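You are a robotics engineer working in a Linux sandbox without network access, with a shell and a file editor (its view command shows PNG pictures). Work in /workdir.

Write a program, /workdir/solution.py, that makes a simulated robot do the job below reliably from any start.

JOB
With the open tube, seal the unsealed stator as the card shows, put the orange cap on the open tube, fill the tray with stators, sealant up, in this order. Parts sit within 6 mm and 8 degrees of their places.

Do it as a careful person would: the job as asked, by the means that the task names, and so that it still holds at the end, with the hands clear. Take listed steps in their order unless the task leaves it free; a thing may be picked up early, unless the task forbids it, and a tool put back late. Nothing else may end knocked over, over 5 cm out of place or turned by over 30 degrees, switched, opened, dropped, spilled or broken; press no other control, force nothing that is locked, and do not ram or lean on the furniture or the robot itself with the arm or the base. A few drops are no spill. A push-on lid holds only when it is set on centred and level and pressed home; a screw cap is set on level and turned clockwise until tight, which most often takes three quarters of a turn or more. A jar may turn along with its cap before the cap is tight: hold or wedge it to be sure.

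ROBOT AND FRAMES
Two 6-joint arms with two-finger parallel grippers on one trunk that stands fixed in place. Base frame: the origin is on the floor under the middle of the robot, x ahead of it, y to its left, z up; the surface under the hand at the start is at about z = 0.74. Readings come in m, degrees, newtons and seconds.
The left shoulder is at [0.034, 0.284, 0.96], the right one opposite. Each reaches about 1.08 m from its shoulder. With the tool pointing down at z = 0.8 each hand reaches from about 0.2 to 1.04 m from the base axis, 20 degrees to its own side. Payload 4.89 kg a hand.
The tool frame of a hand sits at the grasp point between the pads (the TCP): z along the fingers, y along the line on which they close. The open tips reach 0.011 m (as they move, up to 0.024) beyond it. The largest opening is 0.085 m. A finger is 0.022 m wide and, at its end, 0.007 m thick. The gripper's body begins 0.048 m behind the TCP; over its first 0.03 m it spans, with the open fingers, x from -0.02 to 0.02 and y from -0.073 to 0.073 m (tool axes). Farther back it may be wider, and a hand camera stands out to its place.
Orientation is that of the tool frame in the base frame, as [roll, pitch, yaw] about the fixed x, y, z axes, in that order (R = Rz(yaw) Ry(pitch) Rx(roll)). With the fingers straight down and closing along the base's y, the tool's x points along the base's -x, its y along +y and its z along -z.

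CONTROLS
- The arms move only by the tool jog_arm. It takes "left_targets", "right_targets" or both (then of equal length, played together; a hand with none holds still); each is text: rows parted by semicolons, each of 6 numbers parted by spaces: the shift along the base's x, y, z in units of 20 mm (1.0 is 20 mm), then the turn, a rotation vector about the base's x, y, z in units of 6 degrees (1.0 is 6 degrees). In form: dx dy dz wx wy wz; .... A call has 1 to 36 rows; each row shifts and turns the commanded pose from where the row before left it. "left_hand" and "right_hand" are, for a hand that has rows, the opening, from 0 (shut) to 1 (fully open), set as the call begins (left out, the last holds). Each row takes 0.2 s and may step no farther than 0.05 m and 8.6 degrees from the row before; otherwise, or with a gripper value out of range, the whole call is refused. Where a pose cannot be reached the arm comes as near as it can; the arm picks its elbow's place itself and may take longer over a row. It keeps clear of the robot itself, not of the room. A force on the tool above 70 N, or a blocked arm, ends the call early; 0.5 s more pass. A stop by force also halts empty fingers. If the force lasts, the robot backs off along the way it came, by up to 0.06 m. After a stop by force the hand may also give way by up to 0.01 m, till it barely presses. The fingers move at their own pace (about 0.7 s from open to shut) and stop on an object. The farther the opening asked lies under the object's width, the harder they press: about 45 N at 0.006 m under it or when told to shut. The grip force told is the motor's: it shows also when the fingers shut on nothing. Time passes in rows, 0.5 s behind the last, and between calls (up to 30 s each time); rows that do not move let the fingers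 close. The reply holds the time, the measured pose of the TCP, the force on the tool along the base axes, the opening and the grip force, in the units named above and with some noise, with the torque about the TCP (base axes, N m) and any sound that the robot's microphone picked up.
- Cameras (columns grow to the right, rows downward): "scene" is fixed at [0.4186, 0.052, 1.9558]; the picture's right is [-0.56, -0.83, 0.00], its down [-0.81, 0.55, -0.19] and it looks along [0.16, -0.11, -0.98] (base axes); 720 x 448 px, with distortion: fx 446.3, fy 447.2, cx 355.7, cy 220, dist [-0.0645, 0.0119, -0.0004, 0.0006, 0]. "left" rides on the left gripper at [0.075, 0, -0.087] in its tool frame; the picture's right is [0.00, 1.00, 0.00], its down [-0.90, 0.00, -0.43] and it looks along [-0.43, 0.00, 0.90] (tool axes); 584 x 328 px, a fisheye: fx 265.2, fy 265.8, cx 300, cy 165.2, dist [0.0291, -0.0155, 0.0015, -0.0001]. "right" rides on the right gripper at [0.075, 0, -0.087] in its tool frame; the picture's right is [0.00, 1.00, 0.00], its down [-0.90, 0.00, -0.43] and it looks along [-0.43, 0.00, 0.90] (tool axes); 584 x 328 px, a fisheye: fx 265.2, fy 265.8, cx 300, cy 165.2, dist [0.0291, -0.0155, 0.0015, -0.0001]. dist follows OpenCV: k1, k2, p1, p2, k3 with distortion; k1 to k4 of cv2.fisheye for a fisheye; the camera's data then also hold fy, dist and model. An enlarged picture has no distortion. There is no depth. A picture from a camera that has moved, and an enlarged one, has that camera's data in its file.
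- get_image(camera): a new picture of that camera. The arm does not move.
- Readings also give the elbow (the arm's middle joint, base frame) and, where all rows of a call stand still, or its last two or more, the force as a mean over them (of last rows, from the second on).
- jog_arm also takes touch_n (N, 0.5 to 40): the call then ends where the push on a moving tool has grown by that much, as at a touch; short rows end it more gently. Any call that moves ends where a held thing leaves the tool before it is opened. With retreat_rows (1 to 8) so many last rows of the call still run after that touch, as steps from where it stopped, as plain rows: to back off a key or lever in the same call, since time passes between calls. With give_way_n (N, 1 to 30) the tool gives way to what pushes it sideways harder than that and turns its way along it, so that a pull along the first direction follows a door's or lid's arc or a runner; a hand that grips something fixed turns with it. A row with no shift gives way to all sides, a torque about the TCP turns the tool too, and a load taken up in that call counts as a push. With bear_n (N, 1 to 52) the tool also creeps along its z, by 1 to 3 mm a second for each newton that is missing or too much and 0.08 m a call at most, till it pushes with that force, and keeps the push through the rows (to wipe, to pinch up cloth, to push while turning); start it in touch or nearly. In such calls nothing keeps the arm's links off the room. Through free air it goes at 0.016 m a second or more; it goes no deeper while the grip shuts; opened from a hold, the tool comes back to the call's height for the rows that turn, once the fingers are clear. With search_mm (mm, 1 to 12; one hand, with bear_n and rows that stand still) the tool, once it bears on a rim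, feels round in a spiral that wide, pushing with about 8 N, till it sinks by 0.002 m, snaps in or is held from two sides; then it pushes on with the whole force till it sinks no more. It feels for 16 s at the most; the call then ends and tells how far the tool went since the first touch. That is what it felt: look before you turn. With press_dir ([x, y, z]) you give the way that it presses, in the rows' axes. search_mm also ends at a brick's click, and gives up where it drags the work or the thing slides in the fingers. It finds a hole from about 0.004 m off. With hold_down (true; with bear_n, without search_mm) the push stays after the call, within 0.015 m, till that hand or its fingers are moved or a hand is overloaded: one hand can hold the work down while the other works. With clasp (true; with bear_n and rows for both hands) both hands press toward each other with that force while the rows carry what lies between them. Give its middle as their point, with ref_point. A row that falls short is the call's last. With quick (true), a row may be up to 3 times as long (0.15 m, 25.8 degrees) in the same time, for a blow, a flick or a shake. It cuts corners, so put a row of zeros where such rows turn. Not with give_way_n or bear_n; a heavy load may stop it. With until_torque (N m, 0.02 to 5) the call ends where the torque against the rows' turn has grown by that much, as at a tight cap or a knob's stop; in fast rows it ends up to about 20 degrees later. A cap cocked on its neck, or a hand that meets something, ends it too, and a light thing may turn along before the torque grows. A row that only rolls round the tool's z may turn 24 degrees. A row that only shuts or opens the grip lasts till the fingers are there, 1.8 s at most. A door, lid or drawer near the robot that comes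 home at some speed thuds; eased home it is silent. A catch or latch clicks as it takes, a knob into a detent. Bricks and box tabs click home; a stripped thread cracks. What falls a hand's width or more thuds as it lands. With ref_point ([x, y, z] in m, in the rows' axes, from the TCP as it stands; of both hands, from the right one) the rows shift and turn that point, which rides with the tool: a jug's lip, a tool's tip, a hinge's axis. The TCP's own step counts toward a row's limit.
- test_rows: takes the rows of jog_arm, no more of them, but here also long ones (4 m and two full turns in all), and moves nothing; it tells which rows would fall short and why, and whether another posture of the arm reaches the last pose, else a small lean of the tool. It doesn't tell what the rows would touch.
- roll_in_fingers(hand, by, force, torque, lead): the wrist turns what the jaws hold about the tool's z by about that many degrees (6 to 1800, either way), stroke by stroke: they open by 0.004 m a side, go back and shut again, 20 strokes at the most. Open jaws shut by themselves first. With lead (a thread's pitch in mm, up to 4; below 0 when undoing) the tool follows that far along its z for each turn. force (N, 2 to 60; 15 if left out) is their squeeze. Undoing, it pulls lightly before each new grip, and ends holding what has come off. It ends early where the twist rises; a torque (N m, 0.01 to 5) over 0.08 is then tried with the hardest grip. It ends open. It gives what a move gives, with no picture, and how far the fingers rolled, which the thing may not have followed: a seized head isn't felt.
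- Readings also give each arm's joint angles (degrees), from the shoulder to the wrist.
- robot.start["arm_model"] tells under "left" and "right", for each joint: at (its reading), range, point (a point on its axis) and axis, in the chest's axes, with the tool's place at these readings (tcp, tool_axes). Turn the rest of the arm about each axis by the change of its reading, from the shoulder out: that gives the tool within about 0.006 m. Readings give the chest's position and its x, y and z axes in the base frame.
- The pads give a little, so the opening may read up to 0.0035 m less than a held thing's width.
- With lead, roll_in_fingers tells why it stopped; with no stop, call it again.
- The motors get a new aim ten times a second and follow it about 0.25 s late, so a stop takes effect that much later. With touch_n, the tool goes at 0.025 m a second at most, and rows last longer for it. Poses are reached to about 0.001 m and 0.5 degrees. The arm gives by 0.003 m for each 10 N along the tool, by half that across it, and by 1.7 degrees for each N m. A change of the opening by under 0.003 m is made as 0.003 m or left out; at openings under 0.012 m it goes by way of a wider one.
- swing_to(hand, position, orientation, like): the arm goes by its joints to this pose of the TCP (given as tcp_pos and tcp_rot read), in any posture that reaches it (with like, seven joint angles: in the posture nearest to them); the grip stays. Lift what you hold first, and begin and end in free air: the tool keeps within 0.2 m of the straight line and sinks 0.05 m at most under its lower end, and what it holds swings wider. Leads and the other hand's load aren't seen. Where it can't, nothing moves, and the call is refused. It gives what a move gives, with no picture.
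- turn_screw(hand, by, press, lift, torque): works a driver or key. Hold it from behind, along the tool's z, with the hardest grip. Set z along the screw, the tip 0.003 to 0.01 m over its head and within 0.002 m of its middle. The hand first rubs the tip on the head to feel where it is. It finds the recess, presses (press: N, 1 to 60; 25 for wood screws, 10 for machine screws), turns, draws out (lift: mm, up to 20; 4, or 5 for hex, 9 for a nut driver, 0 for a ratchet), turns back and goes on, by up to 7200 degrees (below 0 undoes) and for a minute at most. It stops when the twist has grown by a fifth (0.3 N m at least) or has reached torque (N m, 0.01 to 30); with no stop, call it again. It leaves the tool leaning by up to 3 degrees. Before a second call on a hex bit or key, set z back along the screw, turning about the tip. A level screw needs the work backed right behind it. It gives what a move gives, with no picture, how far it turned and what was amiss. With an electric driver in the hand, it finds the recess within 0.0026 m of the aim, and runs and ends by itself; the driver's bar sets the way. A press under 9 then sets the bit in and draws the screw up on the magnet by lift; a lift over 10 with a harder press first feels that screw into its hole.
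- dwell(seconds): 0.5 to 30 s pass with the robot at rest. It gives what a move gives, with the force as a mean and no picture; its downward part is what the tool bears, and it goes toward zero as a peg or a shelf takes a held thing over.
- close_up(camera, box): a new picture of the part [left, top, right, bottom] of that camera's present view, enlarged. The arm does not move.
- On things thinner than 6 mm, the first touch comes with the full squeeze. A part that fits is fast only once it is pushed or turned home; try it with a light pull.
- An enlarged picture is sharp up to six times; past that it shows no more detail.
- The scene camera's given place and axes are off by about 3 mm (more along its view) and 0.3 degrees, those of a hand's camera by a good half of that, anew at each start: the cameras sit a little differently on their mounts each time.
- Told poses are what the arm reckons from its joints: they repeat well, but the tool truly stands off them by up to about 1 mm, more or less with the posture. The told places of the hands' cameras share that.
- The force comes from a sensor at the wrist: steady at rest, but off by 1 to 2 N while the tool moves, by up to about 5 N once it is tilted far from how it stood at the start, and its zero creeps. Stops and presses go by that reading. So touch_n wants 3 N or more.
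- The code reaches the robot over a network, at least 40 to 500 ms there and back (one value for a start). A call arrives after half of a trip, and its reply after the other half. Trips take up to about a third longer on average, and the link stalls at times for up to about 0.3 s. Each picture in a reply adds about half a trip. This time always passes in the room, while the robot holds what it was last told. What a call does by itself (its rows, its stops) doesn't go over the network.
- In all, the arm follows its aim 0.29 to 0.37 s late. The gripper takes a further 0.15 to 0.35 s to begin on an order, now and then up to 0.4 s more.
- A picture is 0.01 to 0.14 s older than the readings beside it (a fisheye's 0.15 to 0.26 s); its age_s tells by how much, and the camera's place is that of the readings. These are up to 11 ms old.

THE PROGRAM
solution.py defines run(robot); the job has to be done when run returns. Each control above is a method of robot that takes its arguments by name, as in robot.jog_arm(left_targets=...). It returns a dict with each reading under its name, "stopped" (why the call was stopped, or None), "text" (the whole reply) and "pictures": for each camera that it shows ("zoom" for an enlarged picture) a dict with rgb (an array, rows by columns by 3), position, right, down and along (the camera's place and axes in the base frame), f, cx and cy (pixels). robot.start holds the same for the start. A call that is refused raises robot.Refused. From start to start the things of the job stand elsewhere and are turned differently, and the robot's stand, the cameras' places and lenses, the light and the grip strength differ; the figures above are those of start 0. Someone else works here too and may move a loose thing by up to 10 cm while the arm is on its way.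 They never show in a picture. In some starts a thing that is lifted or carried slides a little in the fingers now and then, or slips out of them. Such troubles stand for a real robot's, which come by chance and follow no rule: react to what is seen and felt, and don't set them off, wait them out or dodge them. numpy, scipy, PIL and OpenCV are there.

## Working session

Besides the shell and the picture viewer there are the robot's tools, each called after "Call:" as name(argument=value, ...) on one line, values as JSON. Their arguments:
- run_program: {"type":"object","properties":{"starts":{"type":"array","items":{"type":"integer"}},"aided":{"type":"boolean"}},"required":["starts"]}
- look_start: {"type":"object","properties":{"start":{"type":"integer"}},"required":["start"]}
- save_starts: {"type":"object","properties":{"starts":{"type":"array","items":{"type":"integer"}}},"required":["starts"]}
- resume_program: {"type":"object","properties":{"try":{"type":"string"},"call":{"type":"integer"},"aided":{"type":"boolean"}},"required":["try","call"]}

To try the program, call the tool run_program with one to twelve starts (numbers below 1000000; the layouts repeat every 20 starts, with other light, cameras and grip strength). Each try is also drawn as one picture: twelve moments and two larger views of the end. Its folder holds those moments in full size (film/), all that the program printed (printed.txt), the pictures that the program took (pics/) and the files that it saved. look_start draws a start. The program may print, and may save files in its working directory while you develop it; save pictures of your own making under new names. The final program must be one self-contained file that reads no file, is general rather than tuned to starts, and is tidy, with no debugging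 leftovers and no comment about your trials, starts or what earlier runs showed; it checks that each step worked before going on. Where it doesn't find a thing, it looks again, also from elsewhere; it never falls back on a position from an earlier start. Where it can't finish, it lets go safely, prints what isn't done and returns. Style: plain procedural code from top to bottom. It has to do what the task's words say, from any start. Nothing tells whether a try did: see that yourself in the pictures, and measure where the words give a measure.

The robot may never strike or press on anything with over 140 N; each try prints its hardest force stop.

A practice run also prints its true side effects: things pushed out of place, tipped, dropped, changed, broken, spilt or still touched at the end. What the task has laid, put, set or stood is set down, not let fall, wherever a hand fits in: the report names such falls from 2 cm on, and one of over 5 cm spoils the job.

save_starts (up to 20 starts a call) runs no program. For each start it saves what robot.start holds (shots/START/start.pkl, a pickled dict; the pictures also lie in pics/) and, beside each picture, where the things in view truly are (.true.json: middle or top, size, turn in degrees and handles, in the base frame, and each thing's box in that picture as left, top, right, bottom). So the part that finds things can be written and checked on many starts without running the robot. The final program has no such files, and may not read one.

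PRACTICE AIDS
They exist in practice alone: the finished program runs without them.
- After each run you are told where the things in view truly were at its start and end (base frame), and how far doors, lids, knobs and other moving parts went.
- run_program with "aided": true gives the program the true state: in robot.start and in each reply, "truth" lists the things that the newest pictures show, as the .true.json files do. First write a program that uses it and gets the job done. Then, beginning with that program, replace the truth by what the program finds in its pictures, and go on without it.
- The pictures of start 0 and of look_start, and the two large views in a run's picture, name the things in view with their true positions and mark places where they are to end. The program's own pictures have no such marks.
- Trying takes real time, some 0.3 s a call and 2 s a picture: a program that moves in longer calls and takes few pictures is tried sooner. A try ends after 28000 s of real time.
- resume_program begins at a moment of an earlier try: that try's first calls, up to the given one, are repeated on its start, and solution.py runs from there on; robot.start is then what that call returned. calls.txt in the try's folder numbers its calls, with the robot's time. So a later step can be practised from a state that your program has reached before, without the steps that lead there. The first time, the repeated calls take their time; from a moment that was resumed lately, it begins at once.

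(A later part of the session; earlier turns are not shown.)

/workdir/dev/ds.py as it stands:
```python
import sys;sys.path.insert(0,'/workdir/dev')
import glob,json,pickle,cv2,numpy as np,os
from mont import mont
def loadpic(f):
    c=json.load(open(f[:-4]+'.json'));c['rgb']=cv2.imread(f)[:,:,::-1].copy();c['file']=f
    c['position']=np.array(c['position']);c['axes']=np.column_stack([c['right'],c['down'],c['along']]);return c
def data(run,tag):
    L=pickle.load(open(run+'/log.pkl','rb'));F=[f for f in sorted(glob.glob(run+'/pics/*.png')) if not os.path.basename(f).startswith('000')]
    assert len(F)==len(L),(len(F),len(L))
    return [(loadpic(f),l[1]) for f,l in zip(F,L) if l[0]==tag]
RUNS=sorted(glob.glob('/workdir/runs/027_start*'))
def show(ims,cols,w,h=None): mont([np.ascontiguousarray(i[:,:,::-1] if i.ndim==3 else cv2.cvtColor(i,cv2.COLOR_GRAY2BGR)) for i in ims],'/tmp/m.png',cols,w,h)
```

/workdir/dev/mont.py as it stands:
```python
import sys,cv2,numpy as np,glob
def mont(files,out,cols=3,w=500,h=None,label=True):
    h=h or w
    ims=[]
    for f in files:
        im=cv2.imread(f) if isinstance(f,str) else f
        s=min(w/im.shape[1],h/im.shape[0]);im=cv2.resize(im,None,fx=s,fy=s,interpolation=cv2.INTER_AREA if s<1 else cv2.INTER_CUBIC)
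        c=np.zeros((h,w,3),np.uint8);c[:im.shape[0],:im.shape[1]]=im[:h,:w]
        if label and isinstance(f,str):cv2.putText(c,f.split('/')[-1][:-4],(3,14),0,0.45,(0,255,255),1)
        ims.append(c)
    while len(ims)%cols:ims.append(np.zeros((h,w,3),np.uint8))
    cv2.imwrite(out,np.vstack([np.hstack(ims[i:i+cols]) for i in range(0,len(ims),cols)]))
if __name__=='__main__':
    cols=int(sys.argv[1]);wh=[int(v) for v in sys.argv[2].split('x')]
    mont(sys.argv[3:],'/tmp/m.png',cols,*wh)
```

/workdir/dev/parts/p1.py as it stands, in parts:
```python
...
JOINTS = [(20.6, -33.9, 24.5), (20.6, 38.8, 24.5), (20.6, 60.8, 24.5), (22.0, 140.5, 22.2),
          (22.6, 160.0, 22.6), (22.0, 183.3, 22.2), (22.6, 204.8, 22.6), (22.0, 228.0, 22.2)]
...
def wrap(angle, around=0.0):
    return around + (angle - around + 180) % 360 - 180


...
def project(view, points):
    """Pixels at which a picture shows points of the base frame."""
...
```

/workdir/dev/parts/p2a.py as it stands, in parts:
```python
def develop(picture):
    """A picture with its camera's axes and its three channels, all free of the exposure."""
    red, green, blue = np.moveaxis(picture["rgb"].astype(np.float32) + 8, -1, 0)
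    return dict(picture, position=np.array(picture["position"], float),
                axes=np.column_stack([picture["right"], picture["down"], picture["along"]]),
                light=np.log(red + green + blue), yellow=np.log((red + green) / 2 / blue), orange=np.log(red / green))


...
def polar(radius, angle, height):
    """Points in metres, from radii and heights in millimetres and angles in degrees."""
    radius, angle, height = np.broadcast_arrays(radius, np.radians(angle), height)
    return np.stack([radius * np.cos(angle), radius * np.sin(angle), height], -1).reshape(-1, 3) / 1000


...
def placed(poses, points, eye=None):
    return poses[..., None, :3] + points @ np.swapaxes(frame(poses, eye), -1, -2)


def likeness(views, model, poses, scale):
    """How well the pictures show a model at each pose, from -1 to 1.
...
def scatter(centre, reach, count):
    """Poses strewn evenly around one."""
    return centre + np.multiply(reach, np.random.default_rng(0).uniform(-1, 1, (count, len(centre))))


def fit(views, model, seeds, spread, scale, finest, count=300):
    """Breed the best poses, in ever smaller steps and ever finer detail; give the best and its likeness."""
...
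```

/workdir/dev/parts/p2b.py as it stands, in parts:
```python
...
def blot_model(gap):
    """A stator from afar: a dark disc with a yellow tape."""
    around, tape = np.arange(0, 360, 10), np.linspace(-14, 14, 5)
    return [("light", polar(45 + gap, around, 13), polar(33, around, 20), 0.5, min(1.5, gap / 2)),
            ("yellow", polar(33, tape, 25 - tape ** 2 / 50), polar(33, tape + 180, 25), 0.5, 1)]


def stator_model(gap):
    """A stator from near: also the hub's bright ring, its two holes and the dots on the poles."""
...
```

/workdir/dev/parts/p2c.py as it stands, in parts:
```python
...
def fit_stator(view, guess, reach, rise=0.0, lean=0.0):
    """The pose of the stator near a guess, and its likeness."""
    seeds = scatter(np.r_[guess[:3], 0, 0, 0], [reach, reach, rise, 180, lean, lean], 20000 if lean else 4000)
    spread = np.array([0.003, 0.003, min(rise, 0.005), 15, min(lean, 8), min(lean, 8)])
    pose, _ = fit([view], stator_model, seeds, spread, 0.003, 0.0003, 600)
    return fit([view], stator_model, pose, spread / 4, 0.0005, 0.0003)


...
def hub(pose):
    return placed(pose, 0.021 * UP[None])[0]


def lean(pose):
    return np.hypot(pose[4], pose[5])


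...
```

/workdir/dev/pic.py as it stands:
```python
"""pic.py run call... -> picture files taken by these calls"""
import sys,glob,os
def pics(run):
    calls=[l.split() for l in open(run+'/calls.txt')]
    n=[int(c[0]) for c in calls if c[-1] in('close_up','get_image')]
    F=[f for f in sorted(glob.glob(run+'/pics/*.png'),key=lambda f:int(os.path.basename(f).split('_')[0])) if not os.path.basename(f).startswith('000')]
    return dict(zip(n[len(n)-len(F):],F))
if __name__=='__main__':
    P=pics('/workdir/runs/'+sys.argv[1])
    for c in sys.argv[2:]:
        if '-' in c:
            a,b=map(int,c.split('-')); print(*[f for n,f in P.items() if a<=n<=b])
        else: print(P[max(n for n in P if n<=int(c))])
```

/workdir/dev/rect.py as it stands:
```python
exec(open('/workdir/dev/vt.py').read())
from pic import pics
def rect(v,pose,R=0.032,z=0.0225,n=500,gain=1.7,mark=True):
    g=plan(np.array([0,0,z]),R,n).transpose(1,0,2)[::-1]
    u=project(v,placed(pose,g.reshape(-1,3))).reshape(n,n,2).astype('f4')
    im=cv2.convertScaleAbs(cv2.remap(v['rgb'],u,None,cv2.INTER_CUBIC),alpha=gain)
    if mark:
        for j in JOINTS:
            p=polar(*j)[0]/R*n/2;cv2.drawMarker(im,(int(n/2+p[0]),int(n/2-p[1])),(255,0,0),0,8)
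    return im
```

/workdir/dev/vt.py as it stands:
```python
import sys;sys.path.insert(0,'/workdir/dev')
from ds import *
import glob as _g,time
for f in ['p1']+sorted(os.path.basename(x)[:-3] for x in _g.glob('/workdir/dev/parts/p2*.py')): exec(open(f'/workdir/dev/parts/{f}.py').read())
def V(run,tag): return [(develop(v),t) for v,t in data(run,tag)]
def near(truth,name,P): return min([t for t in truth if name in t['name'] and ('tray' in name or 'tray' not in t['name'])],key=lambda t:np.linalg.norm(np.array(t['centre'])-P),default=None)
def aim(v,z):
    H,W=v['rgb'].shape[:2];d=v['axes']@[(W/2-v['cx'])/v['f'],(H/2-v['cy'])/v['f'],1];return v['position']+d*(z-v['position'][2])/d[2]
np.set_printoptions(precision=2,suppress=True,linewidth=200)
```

```bash
cd /workdir; cat > /tmp/t3.py <<'E'
exec(open('/workdir/dev/vt.py').read())
from pic import pics
D=[]
for r in RUNS:
    for v,t in V(r,'tray'):
        tr=near(t,'tray',np.array([.7,0,.75]));D.append((r[-7:],v,np.r_[tr['centre'][:2],.74,0,0,0]))
for k,cs,c in ((0,[3],(.71,-.13)),(1,[3,5],(.76,-.13)),(2,[3,300,315,413,581],(.71,-.03)),(3,[3,5],(.76,-.08))):
    P=pics(f'/workdir/runs/030_start{k}')
    for n in cs: D.append((f'030_{k}_{n}',develop(loadpic(P[n])),np.r_[c,.74,0,0,0]))
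for name,v,T in D:
    out=[]
    for dims in ([0.1905,0.2305,0.02],[0.1805,0.2205,0.036],[0.182,0.222,0.033],[0.183,0.223,0.036]):
        TRAY=np.array(dims)
        p,s=fit([v],tray_model,scatter(T,[.01,.01,0,2,0,0],500),[0.003,0.003,0,1,0,0],0.004,0.0015,150)
        out.append('%5.1f %5.1f %4.1f %.2f'%(*((p-T)[:2]*1000),p[3],s))
    print(name.ljust(10),(v['position']-T[:3]),' | '.join(out))
E
python3 /tmp/t3.py
```

```text
start23    [-0.1  0.   0.4]   1.8  -2.0 -0.1 0.45 |  -3.1  -2.0 -0.1 0.43 |  -2.3  -1.7  0.0 0.42 |  -2.1  -1.7 -0.0 0.41
start24    [-0.1 -0.   0.4]  -0.2  -3.6  0.2 0.40 |  -5.3  -4.6 -0.2 0.41 |  -4.6  -4.5 -0.2 0.41 |  -3.6  -3.6  0.2 0.38
start27    [-0.1 -0.   0.4]   2.0   0.7  0.4 0.42 |  -3.0   0.9  0.3 0.45 |  -2.3   0.8  0.4 0.45 |  -2.5  -0.9 -0.3 0.35
start28    [-0.1  0.   0.4]   3.5   1.2  0.4 0.42 |  -2.1  -0.5 -0.2 0.43 |  -1.4  -0.4 -0.2 0.43 |  -0.7   0.6  0.3 0.37
start37    [-0.1 -0.   0.4]   2.9   1.1  0.1 0.42 |  -2.5   0.2 -0.3 0.39 |  -1.4   1.0  0.1 0.39 |  -0.9   1.2  0.4 0.41
start38    [-0.1  0.   0.4]   1.8   3.2  0.0 0.45 |  -3.5   2.3 -0.5 0.37 |  -2.7   2.4 -0.4 0.36 |  -2.6   3.4  0.3 0.45
start45    [-0.1  0.   0.4]   1.4  -0.6 -0.0 0.46 |  -3.8  -0.5  0.0 0.40 |  -3.0  -0.6  0.0 0.39 |  -2.6  -0.3 -0.0 0.47
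start46    [-0.1  0.   0.4]  -0.3  -3.5 -0.4 0.41 |  -6.5  -2.2 -0.1 0.42 |  -5.8  -2.2 -0.0 0.42 |  -4.9  -4.7 -0.6 0.36
030_0_3    [-0.05 -0.07  0.43]  -0.6   1.1 -0.1 0.47 |  -3.2  -2.6 -0.1 0.47 |  -2.9  -2.2 -0.1 0.46 |  -2.6  -1.6 -0.2 0.45
030_1_3    [-0.2  -0.08  0.43]   2.5   4.0 -0.2 0.37 |  -7.4   0.2 -0.1 0.30 |  -5.9   0.7 -0.0 0.31 |  -5.3   1.5 -0.2 0.35
030_1_5    [-0.08 -0.1   0.43]   2.5   4.6 -0.4 0.45 |  -1.1   0.0 -0.4 0.46 |  -0.6   0.7 -0.3 0.46 |  -0.5   1.2 -0.4 0.43
030_2_3    [-0.06 -0.06  0.43]   0.9   1.1 -0.0 0.40 |  -1.9  -1.6  0.3 0.46 |  -1.6  -1.2  0.2 0.46 |  -1.1  -0.9  0.1 0.38
030_2_300  [-0.08  0.1   0.43]  -0.9  -3.1 -0.2 0.41 |  -4.8   1.8  0.0 0.42 |  -4.2   1.2  0.0 0.42 |  -3.2   0.1  0.0 0.40
030_2_315  [-0.08  0.1   0.43]  -0.9  -3.1  0.1 0.41 |  -4.7   0.9 -0.3 0.42 |  -4.2   0.1 -0.3 0.42 |  -4.3   0.0  0.0 0.40
030_2_413  [-0.08 -0.11  0.43]   2.4  -1.5  0.1 0.41 |  -1.9  -5.7  0.2 0.43 |  -1.1  -4.8  0.2 0.43 |  -0.7  -4.1  0.1 0.40
030_2_581  [-0.08 -0.1   0.43]   2.3  -1.2  0.3 0.41 |  -1.8  -4.9  0.4 0.44 |  -1.1  -4.2  0.4 0.44 |  -1.1  -4.3  0.4 0.40
030_3_3    [-0.15 -0.09  0.43]   2.0  -0.3 -0.2 0.38 |  -4.4  -4.1 -0.1 0.30 |  -3.4  -3.6 -0.1 0.30 |  -3.8  -3.2 -0.3 0.39
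030_3_5    [-0.08 -0.1   0.43]   1.6   0.6 -0.1 0.44 |  -2.4  -4.1 -0.1 0.38 |  -2.0  -3.4 -0.1 0.38 |  -1.4  -2.7 -0.3 0.45
```

```bash
cd /workdir; grep -E "fit stator_model" runs/030_start1/log.txt | sed -n '8,30p' | cut -c1-130; grep -E " #(22[5-9]|23[0-9]) " runs/030_start2/log.txt | grep -E "fit stator|inspect" | cut -c1-130;  grep -E "fit stator|inspect" runs/030_start3/log.txt | tail -12| cut -c1-130
```

```text
  39.1 #18   fit stator_model ([ 0.5063 -0.2254  0.74   15.5297  0.      0.    ],0.6239)
  39.1 #18   fit stator_model ([ 0.5063 -0.2244  0.7421 15.4987  0.8763 -0.2774],0.6381)
  43.8 #20   fit stator_model ([ 0.5034 -0.2271  0.74   15.7433  0.      0.    ],0.614)
  43.8 #20   fit stator_model ([ 0.5036 -0.2279  0.7412 14.5086 -1.8403 -1.821 ],0.6324)
  48.5 #22   fit stator_model ([ 0.5049 -0.2299  0.74   15.6256  0.      0.    ],0.6107)
  48.5 #22   fit stator_model ([ 0.5044 -0.2307  0.7425 15.5185  0.4113  1.71  ],0.6394)
  57.4 #25   fit stator_model ([ 0.5055 -0.2276  0.74   14.1061  0.      0.    ],0.5527)
  57.4 #26   fit stator_model ([ 0.5046 -0.2277  0.74   14.9283  0.      0.    ],0.6428)
 114.8 #66    fit stator_model ([ 0.5044 -0.2276  0.74   15.001   0.      0.    ],0.5956)
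 150.2 #88    fit stator_model ([ 0.5045 -0.2277  0.74   14.9182  0.      0.    ],0.6158)
 188.4 #112    fit stator_model ([ 0.5045 -0.2277  0.74   15.2226  0.      0.    ],0.5982)
 220.9 #131    fit stator_model ([ 0.5046 -0.2279  0.74   15.7623  0.      0.    ],0.5714)
 254.0 #152    fit stator_model ([ 0.5049 -0.2276  0.74   14.2983  0.      0.    ],0.5257)
 286.4 #171    fit stator_model ([ 0.5048 -0.2277  0.74   14.2662  0.      0.    ],0.5223)
 318.4 #190    fit stator_model ([ 0.5048 -0.2277  0.74   14.3512  0.      0.    ],0.5056)
 352.1 #211    fit stator_model ([ 0.5048 -0.2276  0.74   14.4022  0.      0.    ],0.5205)
 384.4 #225    fit stator_model ([ 0.5054 -0.2272  0.74   14.5805  0.      0.    ],0.4795)
 384.4 #225    fit stator_model ([ 0.5054 -0.2258  0.7378 15.5461  2.9146  1.7347],0.5099)
 384.4 #225    fit stator_model ([ 0.5049 -0.2258  0.7383 15.9339  3.2454  2.5388],0.5113)
 370.8 #229   > inspect (right,[ 0.4475 -0.1036  0.74  ])
 374.0 #231    fit stator_model ([ 0.4497 -0.1017  0.74   64.1938  0.      0.    ],0.394)
 374.0 #231    fit stator_model ([  0.4486  -0.1191   0.774   64.1906 -12.5194 -31.05  ],0.434)
 374.0 #231    fit stator_model ([ 0.4502 -0.1024  0.7396 63.8356 -2.0377 -1.15  ],0.401)
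 380.0 #233    fit stator_model ([ 0.453  -0.1032  0.74   67.9095  0.      0.    ],0.3304)
 380.0 #233    fit stator_model ([  0.4411  -0.1091   0.7769  67.0899 -25.0829   7.9199],0.3884)
 380.0 #233    fit stator_model ([ 0.4507 -0.1014  0.7458 67.979   3.9213  2.8469],0.3515)
 385.0 #235    fit stator_model ([ 0.4535 -0.1029  0.74   69.0019  0.      0.    ],0.3401)
 385.0 #235    fit stator_model ([ 0.4461 -0.102   0.7565 66.8613 -1.3031 21.0142],0.4113)
 385.0 #235    fit stator_model ([ 0.4525 -0.1003  0.7407 68.7221  7.522   2.9131],0.3582)
 385.0 #235   < inspect (None,view)
 385.0 #235   > inspect (right,[ 0.4474 -0.1036  0.74  ])
 388.6 #237    fit stator_model ([ 0.4497 -0.1019  0.74   64.5149  0.      0.    ],0.3912)
 388.6 #237    fit stator_model ([ 0.44   -0.1067  0.7586 65.2688  1.7791 12.927 ],0.392)
 388.6 #237    fit stator_model ([ 0.4504 -0.1023  0.7393 63.9128 -1.6178 -1.5786],0.3957)
 391.3 #239    fit stator_model ([ 0.4498 -0.1019  0.74   64.2616  0.      0.    ],0.3979)
 391.3 #239    fit stator_model ([ 0.4481 -0.1077  0.7543 63.6293 -2.5213 -4.2315],0.4065)
 391.3 #239    fit stator_model ([ 0.45   -0.1026  0.7399 64.0047 -1.75   -0.8573],0.405)
 497.9 #294   < inspect (None,view)
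 502.4 #296   > inspect (right,[ 0.4877 -0.1572  0.74  ])
 506.1 #298    fit stator_model ([  0.4879  -0.1558   0.74   -94.8316   0.       0.    ],0.4641)
 506.1 #298    fit stator_model ([  0.4921  -0.1499   0.7655 -99.2461  33.6252 -28.5687],0.3954)
 506.1 #298    fit stator_model ([  0.4881  -0.1561   0.74   -94.9785  -0.7599  -0.487 ],0.4656)
 508.9 #300    fit stator_model ([  0.488   -0.1559   0.74   -94.8607   0.       0.    ],0.4485)
 508.9 #300    fit stator_model ([  0.4954  -0.1461   0.7566 -83.6336  38.232  -30.4172],0.394)
 508.9 #300    fit stator_model ([  0.4882  -0.1569   0.7404 -95.6849  -3.0332  -1.4767],0.4528)
 511.7 #302    fit stator_model ([  0.4877  -0.1557   0.74   -95.026    0.       0.    ],0.4481)
 511.7 #302    fit stator_model ([  0.4926  -0.1462   0.7502 -91.0165  31.5023 -18.7675],0.4063)
 511.7 #302    fit stator_model ([  0.4879  -0.1565   0.7403 -95.4309  -2.3314  -0.8522],0.4531)
 511.7 #302   < inspect (None,view)
```

```bash
cd /workdir; cat > /tmp/t4.py <<'E'
exec(open('/workdir/dev/rect.py').read())
ims=[]
for k,c,pose in ((1,225,[.5054,-.2272,.74,14.6,0,0]),(2,231,[.4497,-.1017,.74,64.2,0,0]),(3,298,[.4879,-.1558,.74,-94.8,0,0]),(2,302,[0.7431,0.266,0.74,-110.86,0,0])):
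    P=pics(f'/workdir/runs/030_start{k}');v=develop(loadpic(P[c]));p=np.array(pose)
    p,s=fit_stator(v,p,0.003);print(p,s)
    ims.append(rect(v,p,R=0.048,n=700,gain=2.0))
show(ims,2,700)
E
python3 /tmp/t4.py
```

```text
[ 0.5  -0.23  0.74 14.88  0.    0.  ] 0.4730281
[ 0.45 -0.1   0.74 64.42  0.    0.  ] 0.3909992
[  0.49  -0.16   0.74 -94.78   0.     0.  ] 0.45290214
[   0.74    0.27    0.74 -110.86    0.      0.  ] 0.5991859
```

View /tmp/m.png

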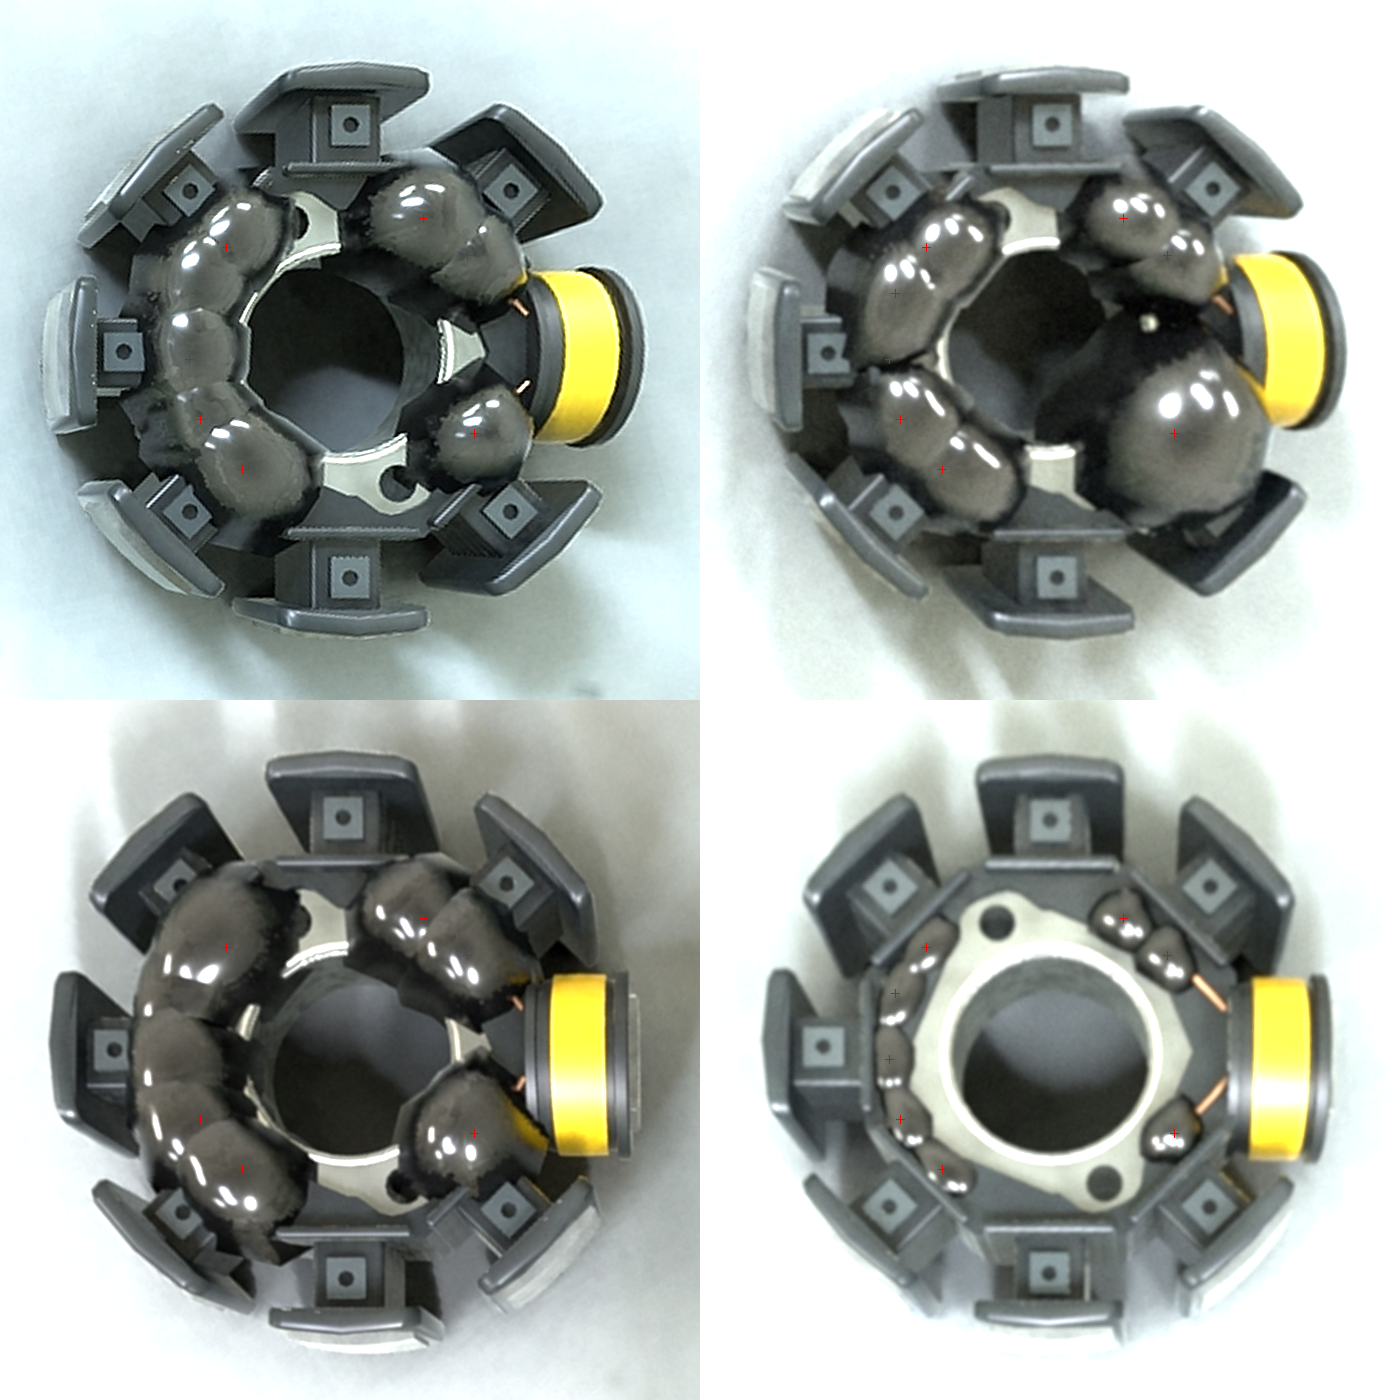

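```bash
cd /workdir; for r in 035_start2 036_start2 037_start1 038_start2 039_start3; do echo $r $(wc -l < runs/$r/calls.txt) $(ls runs/$r/pics/*.png | wc -l) $(ls runs/$r/pics/*.png | tail -1); head -3 runs/$r/log.txt | cut -c1-100; done; python3 dev/mont.py 5 320x320 $(for r in 035_start2 036_start2 037_start1 038_start2 039_start3; do ls runs/$r/pics/*.png | tail -3; done)
```

```text
035_start2 211 25 runs/035_start2/pics/245_zoom.png
036_start2 194 12 runs/036_start2/pics/229_zoom.png
037_start1 224 1 runs/037_start1/pics/263_zoom.png
038_start2 230 1 runs/038_start2/pics/270_zoom.png
039_start3 259 1 runs/039_start3/pics/301_zoom.pnghead: cannot open 'runs/035_start2/log.txt' for reading: No such file or directory
head: cannot open 'runs/036_start2/log.txt' for reading: No such file or directory
head: cannot open 'runs/037_start1/log.txt' for reading: No such file or directory
head: cannot open 'runs/038_start2/log.txt' for reading: No such file or directory
head: cannot open 'runs/039_start3/log.txt' for reading: No such file or directory
```

View /tmp/m.png

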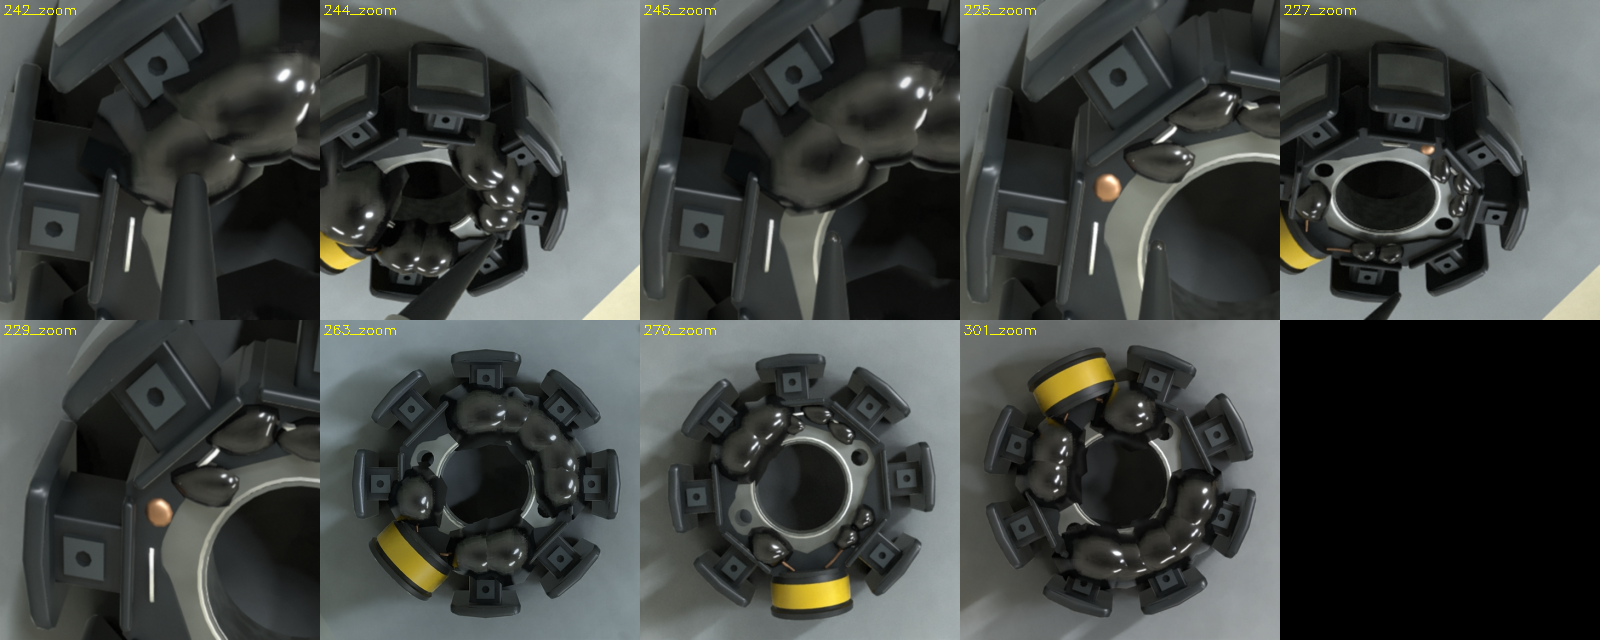

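```bash
cd /workdir; for k in 0 1 2 3; do echo "start $k"; python3 - <<E
import re
out=[]
for l in open('runs/030_start$k/log.txt'):
    if '> cap_tube' in l: break
    m=re.search(r'grip l 0\.(0[12]\d+) w0\.(\d+) g([\d.]+)',l)
    if m: out.append('%.1f/%.1f/%s'%(int(m[1])/10,int(m[2])/10,m[3]))
    m=re.search(r'bead_volume ([\d.]+)',l)
    if m: out.append('[%d]'%float(m[1]))
    if '> dab' in l: out.append('D')
    if '< dab' in l: out.append(l.split()[-1][0]+'\n')
print(' '.join(out))
E
done
```

```text
start 0
[2] 26.6/29.3/9.5 [2] 26.1/29.3/13.6 [26] 27.6/29.3/8.7 27.9/28.0/39.9 29.9/30.4/0.0 28.9/29.3/0.0 28.0/28.4/0.0 27.0/27.2/0.1 [57] 26.1/27.2/1.6 25.3/26.0/1.2 24.5/25.2/41.1 26.5/26.5/0.0 25.6/25.2/0.1 24.6/25.2/2.3 [100] 24.0/25.2/3.7 23.6/27.2/0.0 22.6/24.4/6.7 D [8] F
 [2] 26.2/26.7/0.0 [2] 25.2/25.6/0.1 [4] 24.2/24.8/0.0 [2] 23.2/30.4/1.0 [21] 22.2/23.9/6.6 [21] 21.3/23.9/12.3 [26] 22.6/23.9/2.8 22.1/23.9/6.0 D [47] [15] T
 [4] [2] 21.0/23.7/11.1 [2] 20.6/23.7/12.0 [2] 20.3/23.7/15.8 [5] 20.4/23.7/12.7 [19] 20.1/23.7/18.0 [37] 22.0/23.2/4.7 21.7/23.2/4.1 21.3/23.2/5.4 D [67] [8] T
 [2] 20.5/23.2/12.1 [2] 20.1/23.2/13.0 [4] 19.8/23.2/15.6 [14] 19.7/23.2/16.1 [26] 21.1/23.2/6.2 D [35] [3] T
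 [37] [3] 19.5/23.2/16.8 [13] 19.5/23.2/19.7 [29] 21.1/23.2/7.1 D [44] [6] T
 [3] 19.9/23.2/16.7 [9] [13] 19.9/22.8/16.0 [22] 21.1/23.2/7.1 D [31] [7] N
 [17] 19.7/23.2/13.0 [26] 21.2/23.2/6.3 D [39] F
 [29] [31] 21.1/23.2/9.7 21.5/23.2/5.8 D [39] F
 [29] [29] 21.4/23.2/5.2 D [42] F
 [27] 21.2/23.2/9.4 21.6/23.2/5.4 D [52] F

start 1
[2] 26.6/29.2/5.2 [3] 25.6/29.2/8.5 [3] 25.0/29.2/10.3 [2] 24.6/29.2/10.8 [4] 24.3/29.2/12.1 [15] 24.0/29.2/12.5 [27] 27.6/29.7/4.0 27.2/29.7/3.9 26.8/29.7/4.3 26.5/29.7/5.8 D [26] [3] T
 [2] 23.8/29.2/12.2 [17] 23.5/29.2/12.7 [27] 26.3/29.7/5.8 D [27] [3] T
 [2] [2] 23.1/29.2/12.3 [18] 22.8/29.2/13.0 [47] 26.2/29.2/6.7 D [44] [2] T
 [2] 22.5/28.8/14.5 [33] 26.2/29.2/5.6 D [31] [2] T
 [2] [2] 22.4/29.2/16.6 [31] 26.0/29.2/6.0 D [29] [3] T
 [3] 22.6/29.2/15.3 [39] 25.9/29.2/6.2 D [39] [3] T
 [2] 22.7/29.2/12.9 [31] 25.9/29.2/6.6 D [31] [3] T
 [3] [3] 22.4/29.2/17.1 [52] 25.9/29.2/8.1 D [52] [2] T

start 2
[3] 26.6/29.3/7.5 [2] 25.9/29.3/9.9 [3] 25.4/29.3/10.9 [7] 25.1/29.3/11.4 [18] 24.9/29.3/14.1 [37] 27.6/37.7/1.1 26.8/29.6/0.0 25.8/28.4/7.2 D [113] [3] T
 [3] 25.0/28.1/7.2 [3] 24.2/28.1/10.9 [6] 23.9/28.1/14.0 [22] 25.9/28.4/6.1 D [21] [2] T
 [2] 24.1/28.1/14.3 [22] 25.8/28.4/5.8 D [19] [2] T
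 [3] 24.2/28.1/11.0 [7] 24.0/28.1/14.4 [19] 24.2/28.1/11.7 [26] 25.7/28.4/5.5 D [24] [2] T
 [3] 23.8/28.1/13.0 [17] 23.6/28.1/14.0 [31] 25.5/28.4/6.0 D [27] [5] T
 [3] 23.6/28.1/14.6 [18] 23.7/28.1/14.1 [33] 25.4/28.4/8.9 25.7/28.4/8.1 D [29] [2] T
 [2] [3] 23.7/28.1/13.2 [12] 23.4/28.1/14.1 [27] 25.9/28.4/6.2 D [26] [2] T
 [2] 23.3/28.1/14.5 [29] 25.9/28.4/5.5 D [29] [3] T

start 3
[2] 26.6/29.6/5.9 [3] 25.6/29.2/9.9 [2] 25.2/29.2/9.7 [3] 24.7/29.2/12.5 [13] 24.5/29.2/13.4 [24] 27.6/29.6/4.3 27.2/29.6/5.0 D [22] [13] F
 [14] 24.2/28.8/12.4 [27] 27.0/29.2/4.3 26.7/29.2/5.2 D [26] [3] T
 [2] [3] 23.8/29.2/14.6 [33] 26.4/29.2/6.7 D [31] [2] T
 [2] 23.8/29.2/15.1 [33] 26.4/29.2/6.8 D [31] [2] T
 [2] 23.8/29.2/14.5 [22] 26.5/29.2/7.3 D [19] [12] F
 [12] 23.7/29.2/15.0 [35] 26.5/29.2/6.8 D [33] [3] T
 [3] 23.7/29.2/14.9 [35] 26.6/29.2/4.6 26.3/29.2/6.5 D [33] [8] T
 [8] [8] 23.7/29.2/15.2 [39] 26.2/29.2/6.5 D [37] [3] T
 [2] [2] 23.7/29.2/14.8 [21] 23.7/29.2/14.9 [39] 26.2/29.2/6.7 D [35] [2] T
 [3] 23.7/29.2/14.4 [19] 23.6/29.2/14.9 [42] 26.2/29.2/6.2 D [42] [4] T
```

```bash
cd /workdir; ls dev; python3 - <<'E'
exec(open('/workdir/dev/vt.py').read())
for tag,run in (('stator',RUNS[0]),('held',RUNS[0]),('placed',RUNS[0]),('drop','/workdir/runs/028_start31'),('drop2','/workdir/runs/028_start31')):
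    v,t=V(run,tag)[0];print(tag,v['rgb'].shape,v['position'],aim(v,.76),near(t,'stator',aim(v,.76)))
E
```

```text
an.py
build.sh
crop.py
ds.py
e1.py
e10.py
e11.py
e12.py
e2.py
e3.py
e4.py
e5.py
e6.py
e7.py
e7h.py
e8.py
e9.py
g0.py
g1.py
g2.py
kin.py
lib0.py
mont.py
parts
pic.py
rect.py
resume.py
trace.py
vt.py
stator (584, 584, 3) [0.45 0.3  0.96] [0.51 0.28 0.76] {'name': 'taped stator', 'centre': [0.517, 0.279, 0.753], 'size': [0.08, 0.08, 0.026], 'yaw': 64.0, 'tilt': 0, 'foot_top_z': [0.74, 0.766]}
held (584, 584, 3) [ 0.57 -0.03  0.9 ] [ 0.68 -0.03  0.76] {'name': 'taped stator', 'centre': [0.639, -0.025, 0.8], 'size': [0.08, 0.08, 0.026], 'yaw': -45.0, 'tilt': 0, 'foot_top_z': [0.786, 0.813]}
placed (584, 584, 3) [0.56 0.09 0.96] [0.64 0.08 0.76] {'name': 'taped stator', 'centre': [0.64, 0.086, 0.754], 'size': [0.08, 0.08, 0.026], 'yaw': 90.0, 'tilt': 0, 'foot_top_z': [0.741, 0.767]}
drop (584, 584, 3) [0.71 0.12 0.98] [0.78 0.12 0.76] {'name': 'taped stator', 'centre': [0.789, 0.116, 0.786], 'size': [0.08, 0.08, 0.026], 'yaw': 109.0, 'tilt': 7, 'foot_top_z': [0.768, 0.805]}
drop2 (584, 584, 3) [0.75 0.06 0.98] [0.79 0.12 0.76] {'name': 'taped stator', 'centre': [0.789, 0.116, 0.786], 'size': [0.08, 0.08, 0.026], 'yaw': 109.0, 'tilt': 7, 'foot_top_z': [0.768, 0.805]}
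```

```bash
cd /workdir; cat > dev/sm.py <<'E'
exec(open('/workdir/dev/vt.py').read())
from pic import pics
rng=np.random.default_rng(1)
def tpose(t): return np.r_[t['centre'][:2],t['centre'][2]-0.013,t['yaw'],0,0]
def paint(v,pose):
    rgb=v['rgb'].copy().astype('f4');H,W=rgb.shape[:2];yy,xx=np.mgrid[:H,:W]
    q=project(v,placed(pose,polar(23,[85,95,245,255],21))).astype(int).clip(0,min(H,W)-1);base=np.median(rgb[q[:,1],q[:,0]],0)
    for r,a,z in JOINTS:
        c=placed(pose,polar(r,a,22))[0];R=rng.uniform(7,10)*1e-3*v['f']/np.linalg.norm(c-v['position']);u=project(v,c)
        d=np.hypot(xx-u[0],yy-u[1])/R;m=d<1
        rgb[m]=base*(1.4-1.0*d[m,None]**3)+rng.normal(0,1.5,(m.sum(),3))
        rgb[np.hypot(xx-u[0]-.3*R,yy-u[1]+.2*R)<.12*R]=200
    return develop(dict(v,rgb=rgb.clip(0,255).astype('u1')))
def load():
    D=[]
    for r in RUNS:
        for tag,k in (('stator',3),('held',2),('placed',3)):
            for v,t in V(r,tag)[::k]:
                tr=near(t,'stator',aim(v,.76 if tag!='held' else .8))
                if tr['tilt']>3: continue
                p=tpose(tr);p,s=fit([v],stator_model,scatter(p,[.005,.005,0,5,0,0],300),[.001,.001,0,2,0,0],0.002,0.0003,150)
                D.append((tag,v,p));D.append(('p'+tag,paint(v,p),p))
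    for k,c,pose in ((1,225,[.5054,-.2272,.74,14.6,0,0]),(2,231,[.4497,-.1017,.74,64.2,0,0]),(2,233,[.4497,-.1017,.74,64.2,0,0]),(2,235,[.4497,-.1017,.74,64.2,0,0]),(3,298,[.4879,-.1558,.74,-94.8,0,0]),(3,300,[.4879,-.1558,.74,-94.8,0,0]),(1,211,[.5048,-.2277,.74,14.5,0,0])):
        P=pics(f'/workdir/runs/030_start{k}');D.append(('fresh',develop(loadpic(P[c])),np.array(pose)))
    return D
E
cat > /tmp/t5.py <<'E'
exec(open('/workdir/dev/sm.py').read())
D=load();pickle.dump(D,open('/tmp/D.pkl','wb'))
poles=np.arange(45,360,45)
def at(r,t,z,ang=poles):
    r,t,z=np.broadcast_arrays(r,t,z);return np.vstack([polar(np.hypot(r,t),a+np.degrees(np.arctan2(t,r)),z) for a in ang])
cx,cy=np.array([1,0,-1,0]),np.array([0,1,0,-1])
F={}
for i,n in enumerate(['sil','tape','ring','holes','dots']): F[n]=lambda g,i=i:[stator_model(g)[i]]
for a,b in ((2,3.4),(2.2,3.6),(2,3.8)):
    F[f'sq{a},{b}']=lambda g,a=a,b=b:[('light',at(31.3+a*cx,a*cy,23.6),at(31.3+b*cx,b*cy,23.6),0.3,1)]
for r,t1,t2,z in ((37,8,13,25),(37,9,12.5,24),(36,9,13,22),(37,8,14,20),(37,8,14,15)):
    F[f'end{r},{t1},{t2},{z}']=lambda g,r=r,t1=t1,t2=t2,z=z:[('light',at(r,np.array([-t2,t2]),z),at(r,np.array([-t1,t1]),z),0.5,1)]
for r1,r2,z in ((38,41,25),(37.5,41.5,25),(38,42,20),(37,43,13)):
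    F[f'out{r1},{r2},{z}']=lambda g,r1=r1,r2=r2,z=z:[('light',at(r2,np.array([-5,0,5]),z),at(r1,np.array([-5,0,5]),z),0.5,1)]
tags=['stator','pstator','held','pheld','placed','fresh']
print(' '*20,tags)
for n,m in F.items():
    print(n.ljust(20),np.array([np.mean([likeness([v],m,p[None],0.0003)[0] for t,v,p in D if t==tag]) for tag in tags]))
show([v['rgb'] for t,v,p in D if t[0]=='p' and t!='placed'][:24:3],4,400)
E
python3 /tmp/t5.py
```

```text
                     ['stator', 'pstator', 'held', 'pheld', 'placed', 'fresh']
sil                  [0.46 0.47 0.18 0.19 0.4  0.45]
tape                 [0.72 0.72 0.54 0.54 0.71 0.68]
ring                 [0.58 0.21 0.34 0.08 0.57 0.01]
holes                [0.63 0.55 0.54 0.45 0.64 0.34]
dots                 [0.69 0.62 0.56 0.49 0.69 0.07]
sq2,3.4              [0.63 0.5  0.37 0.25 0.63 0.22]
sq2.2,3.6            [0.58 0.44 0.34 0.23 0.59 0.2 ]
sq2,3.8              [0.59 0.46 0.35 0.23 0.59 0.25]
end37,8,13,25        [0.33 0.33 0.32 0.32 0.38 0.34]
end37,9,12.5,24      [0.36 0.36 0.33 0.33 0.35 0.27]
end36,9,13,22        [0.5  0.5  0.46 0.46 0.54 0.34]
end37,8,14,20        [0.52 0.52 0.44 0.44 0.53 0.38]
end37,8,14,15        [0.45 0.45 0.35 0.32 0.5  0.37]
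out38,41,25          [0.5  0.5  0.31 0.31 0.48 0.41]
out37.5,41.5,25      [0.49 0.49 0.32 0.32 0.5  0.47]
out38,42,20          [0.5  0.5  0.17 0.17 0.52 0.49]
out37,43,13          [0.35 0.35 0.12 0.1  0.34 0.43]
```

View /tmp/m.png

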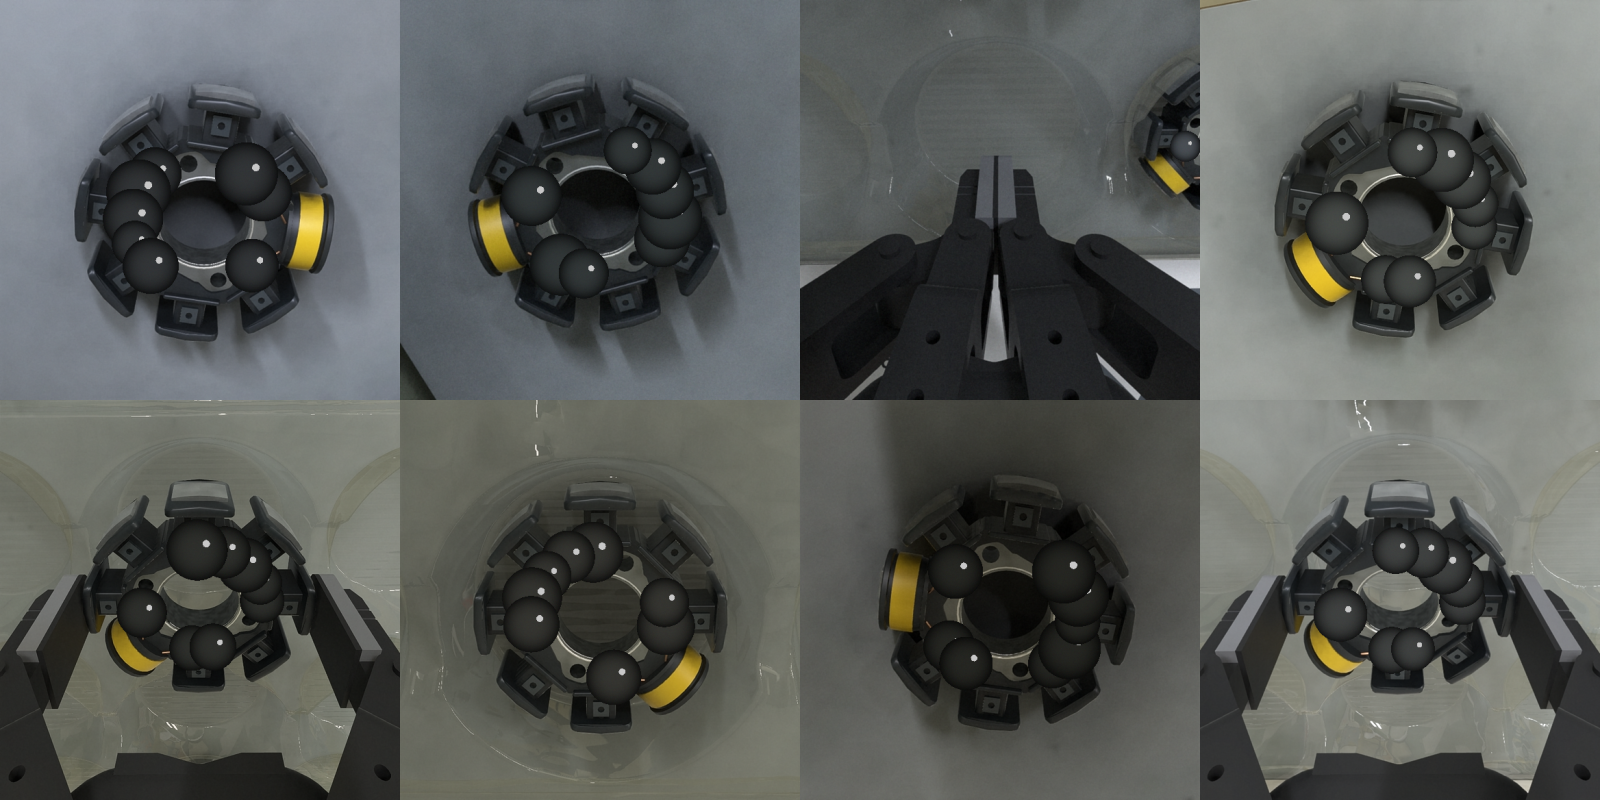

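```bash
cd /workdir; cat > /tmp/t6.py <<'E'
exec(open('/workdir/dev/sm.py').read())
D=pickle.load(open('/tmp/D.pkl','rb'))
old=stator_model
def on_poles(out, across, height):
    """Points on each of the seven bare poles, by their distances along and across it in millimetres."""
    out, across = np.broadcast_arrays(out, across)
    return polar(np.hypot(out, across), np.degrees(np.arctan2(across, out)) + np.arange(45, 360, 45)[:, None], height)
def make(W):
  def m(gap):
    twice, (x, y) = np.arange(0, 720, 15), np.array([[1, 0, -1, 0], [0, 1, 0, -1]])
    beside = 14.9 + np.where(twice < 360, -1, 1) * (0.8 + 1.4 * gap)
    holes = polar(19.4, np.repeat([-67.5, 112.5], 4), 20.6);cross=polar(1, [0, 90, 180, 270], 0)
    pairs = [("light", polar(14.9 + gap / 4, twice, 21), polar(beside, twice, 21), 0.5, W[0]),
             ("light", holes + (2.6 + gap / 2) * np.tile(cross, (2, 1)), holes, 0.5, W[1]),
             ("light", on_poles(37, [-14, 14], 20), on_poles(37, [-8, 8], 20), 0.5, W[2]),
             ("light", on_poles(40.7+gap, [-5,0,5], 25), on_poles(38, [-5,0,5], 25), 0.5, W[3])]
    if gap<1.5:
        pairs+=[("light", on_poles(31.3+1.8*x, 1.8*y, 23.6), on_poles(31.3+0*x, 0, 23.6), 0.3, W[4]),
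                ("light", on_poles(31.3+2*x, 2*y, 23.6), on_poles(31.3+3.5*x, 3.5*y, 23.6), 0.3, W[5])]
    return blot_model(gap)+[p for p in pairs if p[4]]
  return m
Ws=eval(sys.argv[1])
for W in Ws:
    stator_model=make(W) if W else old
    rng=np.random.default_rng(2);R={}
    t0=time.time()
    for tag,v,p in D:
        if 'held' in tag:
            if p[2]<0.77: continue
            g=p+[*rng.uniform(-.002,.002,3),rng.uniform(-3,3),0,0]
            q,s=fit([v], stator_model, scatter(g, [0.008, 0.008, 0.005, 15, 15, 15], 5000),[0.001, 0.001, 0.002, 3, 3, 3], 0.002, 0.0003, 600)
        else:
            if tag in('stator','placed','pplaced') and rng.random()<.5: continue
            q,s=fit_stator(v,p[:3]+[*rng.uniform(-.015,.015,2),0],0.03)
        R.setdefault(tag,[]).append((np.linalg.norm(hub(q)-hub(p))*1000,abs(wrap(q[3]-p[3])),lean(q),s))
    print(W,round(time.time()-t0))
    for tag,r in R.items():
        r=np.array(r);print('  ',tag.ljust(8),len(r),'err med/max',np.median(r[:,0]).round(1),r[:,0].max().round(1),'yaw',r[:,1].max().round(1),'lean',np.median(r[:,2]).round(1),r[:,2].max().round(1),'score',np.percentile(r[:,3],[0,25,50,100]))
E
(python3 /tmp/t6.py "[None,(1,0,1,0,1,1)]" > /tmp/a.txt &  python3 /tmp/t6.py "[(1,.5,1,1,1,1),(1,0,1,1,1.5,1.5)]" > /tmp/b.txt; wait; cat /tmp/a.txt /tmp/b.txt)
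```

```text
None 35
   pstator  32 err med/max 0.2 0.5 yaw 1.7 lean 0.0 0.0 score [0.43 0.46 0.49 0.54]
   stator   14 err med/max 0.0 0.1 yaw 1.0 lean 0.0 0.0 score [0.62 0.63 0.64 0.65]
   held     20 err med/max 1.6 3.0 yaw 1.3 lean 1.0 1.7 score [0.58 0.59 0.6  0.62]
   pheld    20 err med/max 2.2 9.4 yaw 7.6 lean 4.6 15.7 score [0.34 0.38 0.42 0.46]
   pplaced  5 err med/max 0.2 0.4 yaw 1.6 lean 0.0 0.0 score [0.43 0.45 0.46 0.52]
   placed   6 err med/max 0.0 0.0 yaw 0.1 lean 0.0 0.0 score [0.62 0.63 0.63 0.65]
   fresh    7 err med/max 1.9 3.4 yaw 4.8 lean 0.0 0.0 score [0.33 0.36 0.44 0.52]
(1, 0, 1, 0, 1, 1) 46
   pstator  32 err med/max 0.2 0.5 yaw 1.7 lean 0.0 0.0 score [0.46 0.52 0.53 0.57]
   stator   14 err med/max 0.1 0.1 yaw 1.5 lean 0.0 0.0 score [0.58 0.62 0.63 0.66]
   held     20 err med/max 1.2 4.0 yaw 1.2 lean 1.1 1.8 score [0.59 0.6  0.61 0.63]
   pheld    20 err med/max 1.3 4.0 yaw 1.3 lean 1.4 8.7 score [0.39 0.49 0.5  0.54]
   pplaced  5 err med/max 0.4 0.6 yaw 1.4 lean 0.0 0.0 score [0.49 0.5  0.51 0.55]
   placed   6 err med/max 0.1 0.2 yaw 0.6 lean 0.0 0.0 score [0.62 0.62 0.63 0.64]
   fresh    7 err med/max 1.1 2.0 yaw 0.7 lean 0.0 0.0 score [0.46 0.49 0.51 0.54]
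(1, 0.5, 1, 1, 1, 1) 55
   pstator  32 err med/max 0.2 0.6 yaw 1.5 lean 0.0 0.0 score [0.47 0.51 0.53 0.56]
   stator   14 err med/max 0.0 0.2 yaw 0.9 lean 0.0 0.0 score [0.57 0.6  0.61 0.64]
   held     20 err med/max 1.6 3.6 yaw 1.3 lean 1.3 2.0 score [0.54 0.56 0.57 0.6 ]
   pheld    20 err med/max 1.2 4.0 yaw 1.4 lean 0.7 2.5 score [0.43 0.47 0.49 0.51]
   pplaced  5 err med/max 0.3 0.4 yaw 1.3 lean 0.0 0.0 score [0.49 0.5  0.52 0.56]
   placed   6 err med/max 0.1 0.1 yaw 0.5 lean 0.0 0.0 score [0.59 0.6  0.6  0.62]
   fresh    7 err med/max 1.1 1.9 yaw 0.6 lean 0.0 0.0 score [0.45 0.47 0.49 0.53]
(1, 0, 1, 1, 1.5, 1.5) 54
   pstator  32 err med/max 0.2 0.6 yaw 1.5 lean 0.0 0.0 score [0.47 0.52 0.53 0.56]
   stator   14 err med/max 0.1 0.1 yaw 1.5 lean 0.0 0.0 score [0.58 0.61 0.62 0.64]
   held     20 err med/max 1.6 3.9 yaw 1.3 lean 1.1 2.1 score [0.55 0.57 0.58 0.6 ]
   pheld    20 err med/max 1.6 3.8 yaw 1.4 lean 1.3 2.5 score [0.45 0.48 0.49 0.51]
   pplaced  5 err med/max 0.4 0.5 yaw 1.4 lean 0.0 0.0 score [0.5  0.51 0.52 0.56]
   placed   6 err med/max 0.0 0.2 yaw 0.8 lean 0.0 0.0 score [0.6  0.61 0.61 0.62]
   fresh    7 err med/max 1.1 2.0 yaw 0.8 lean 0.0 0.0 score [0.48 0.5  0.52 0.56]
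```

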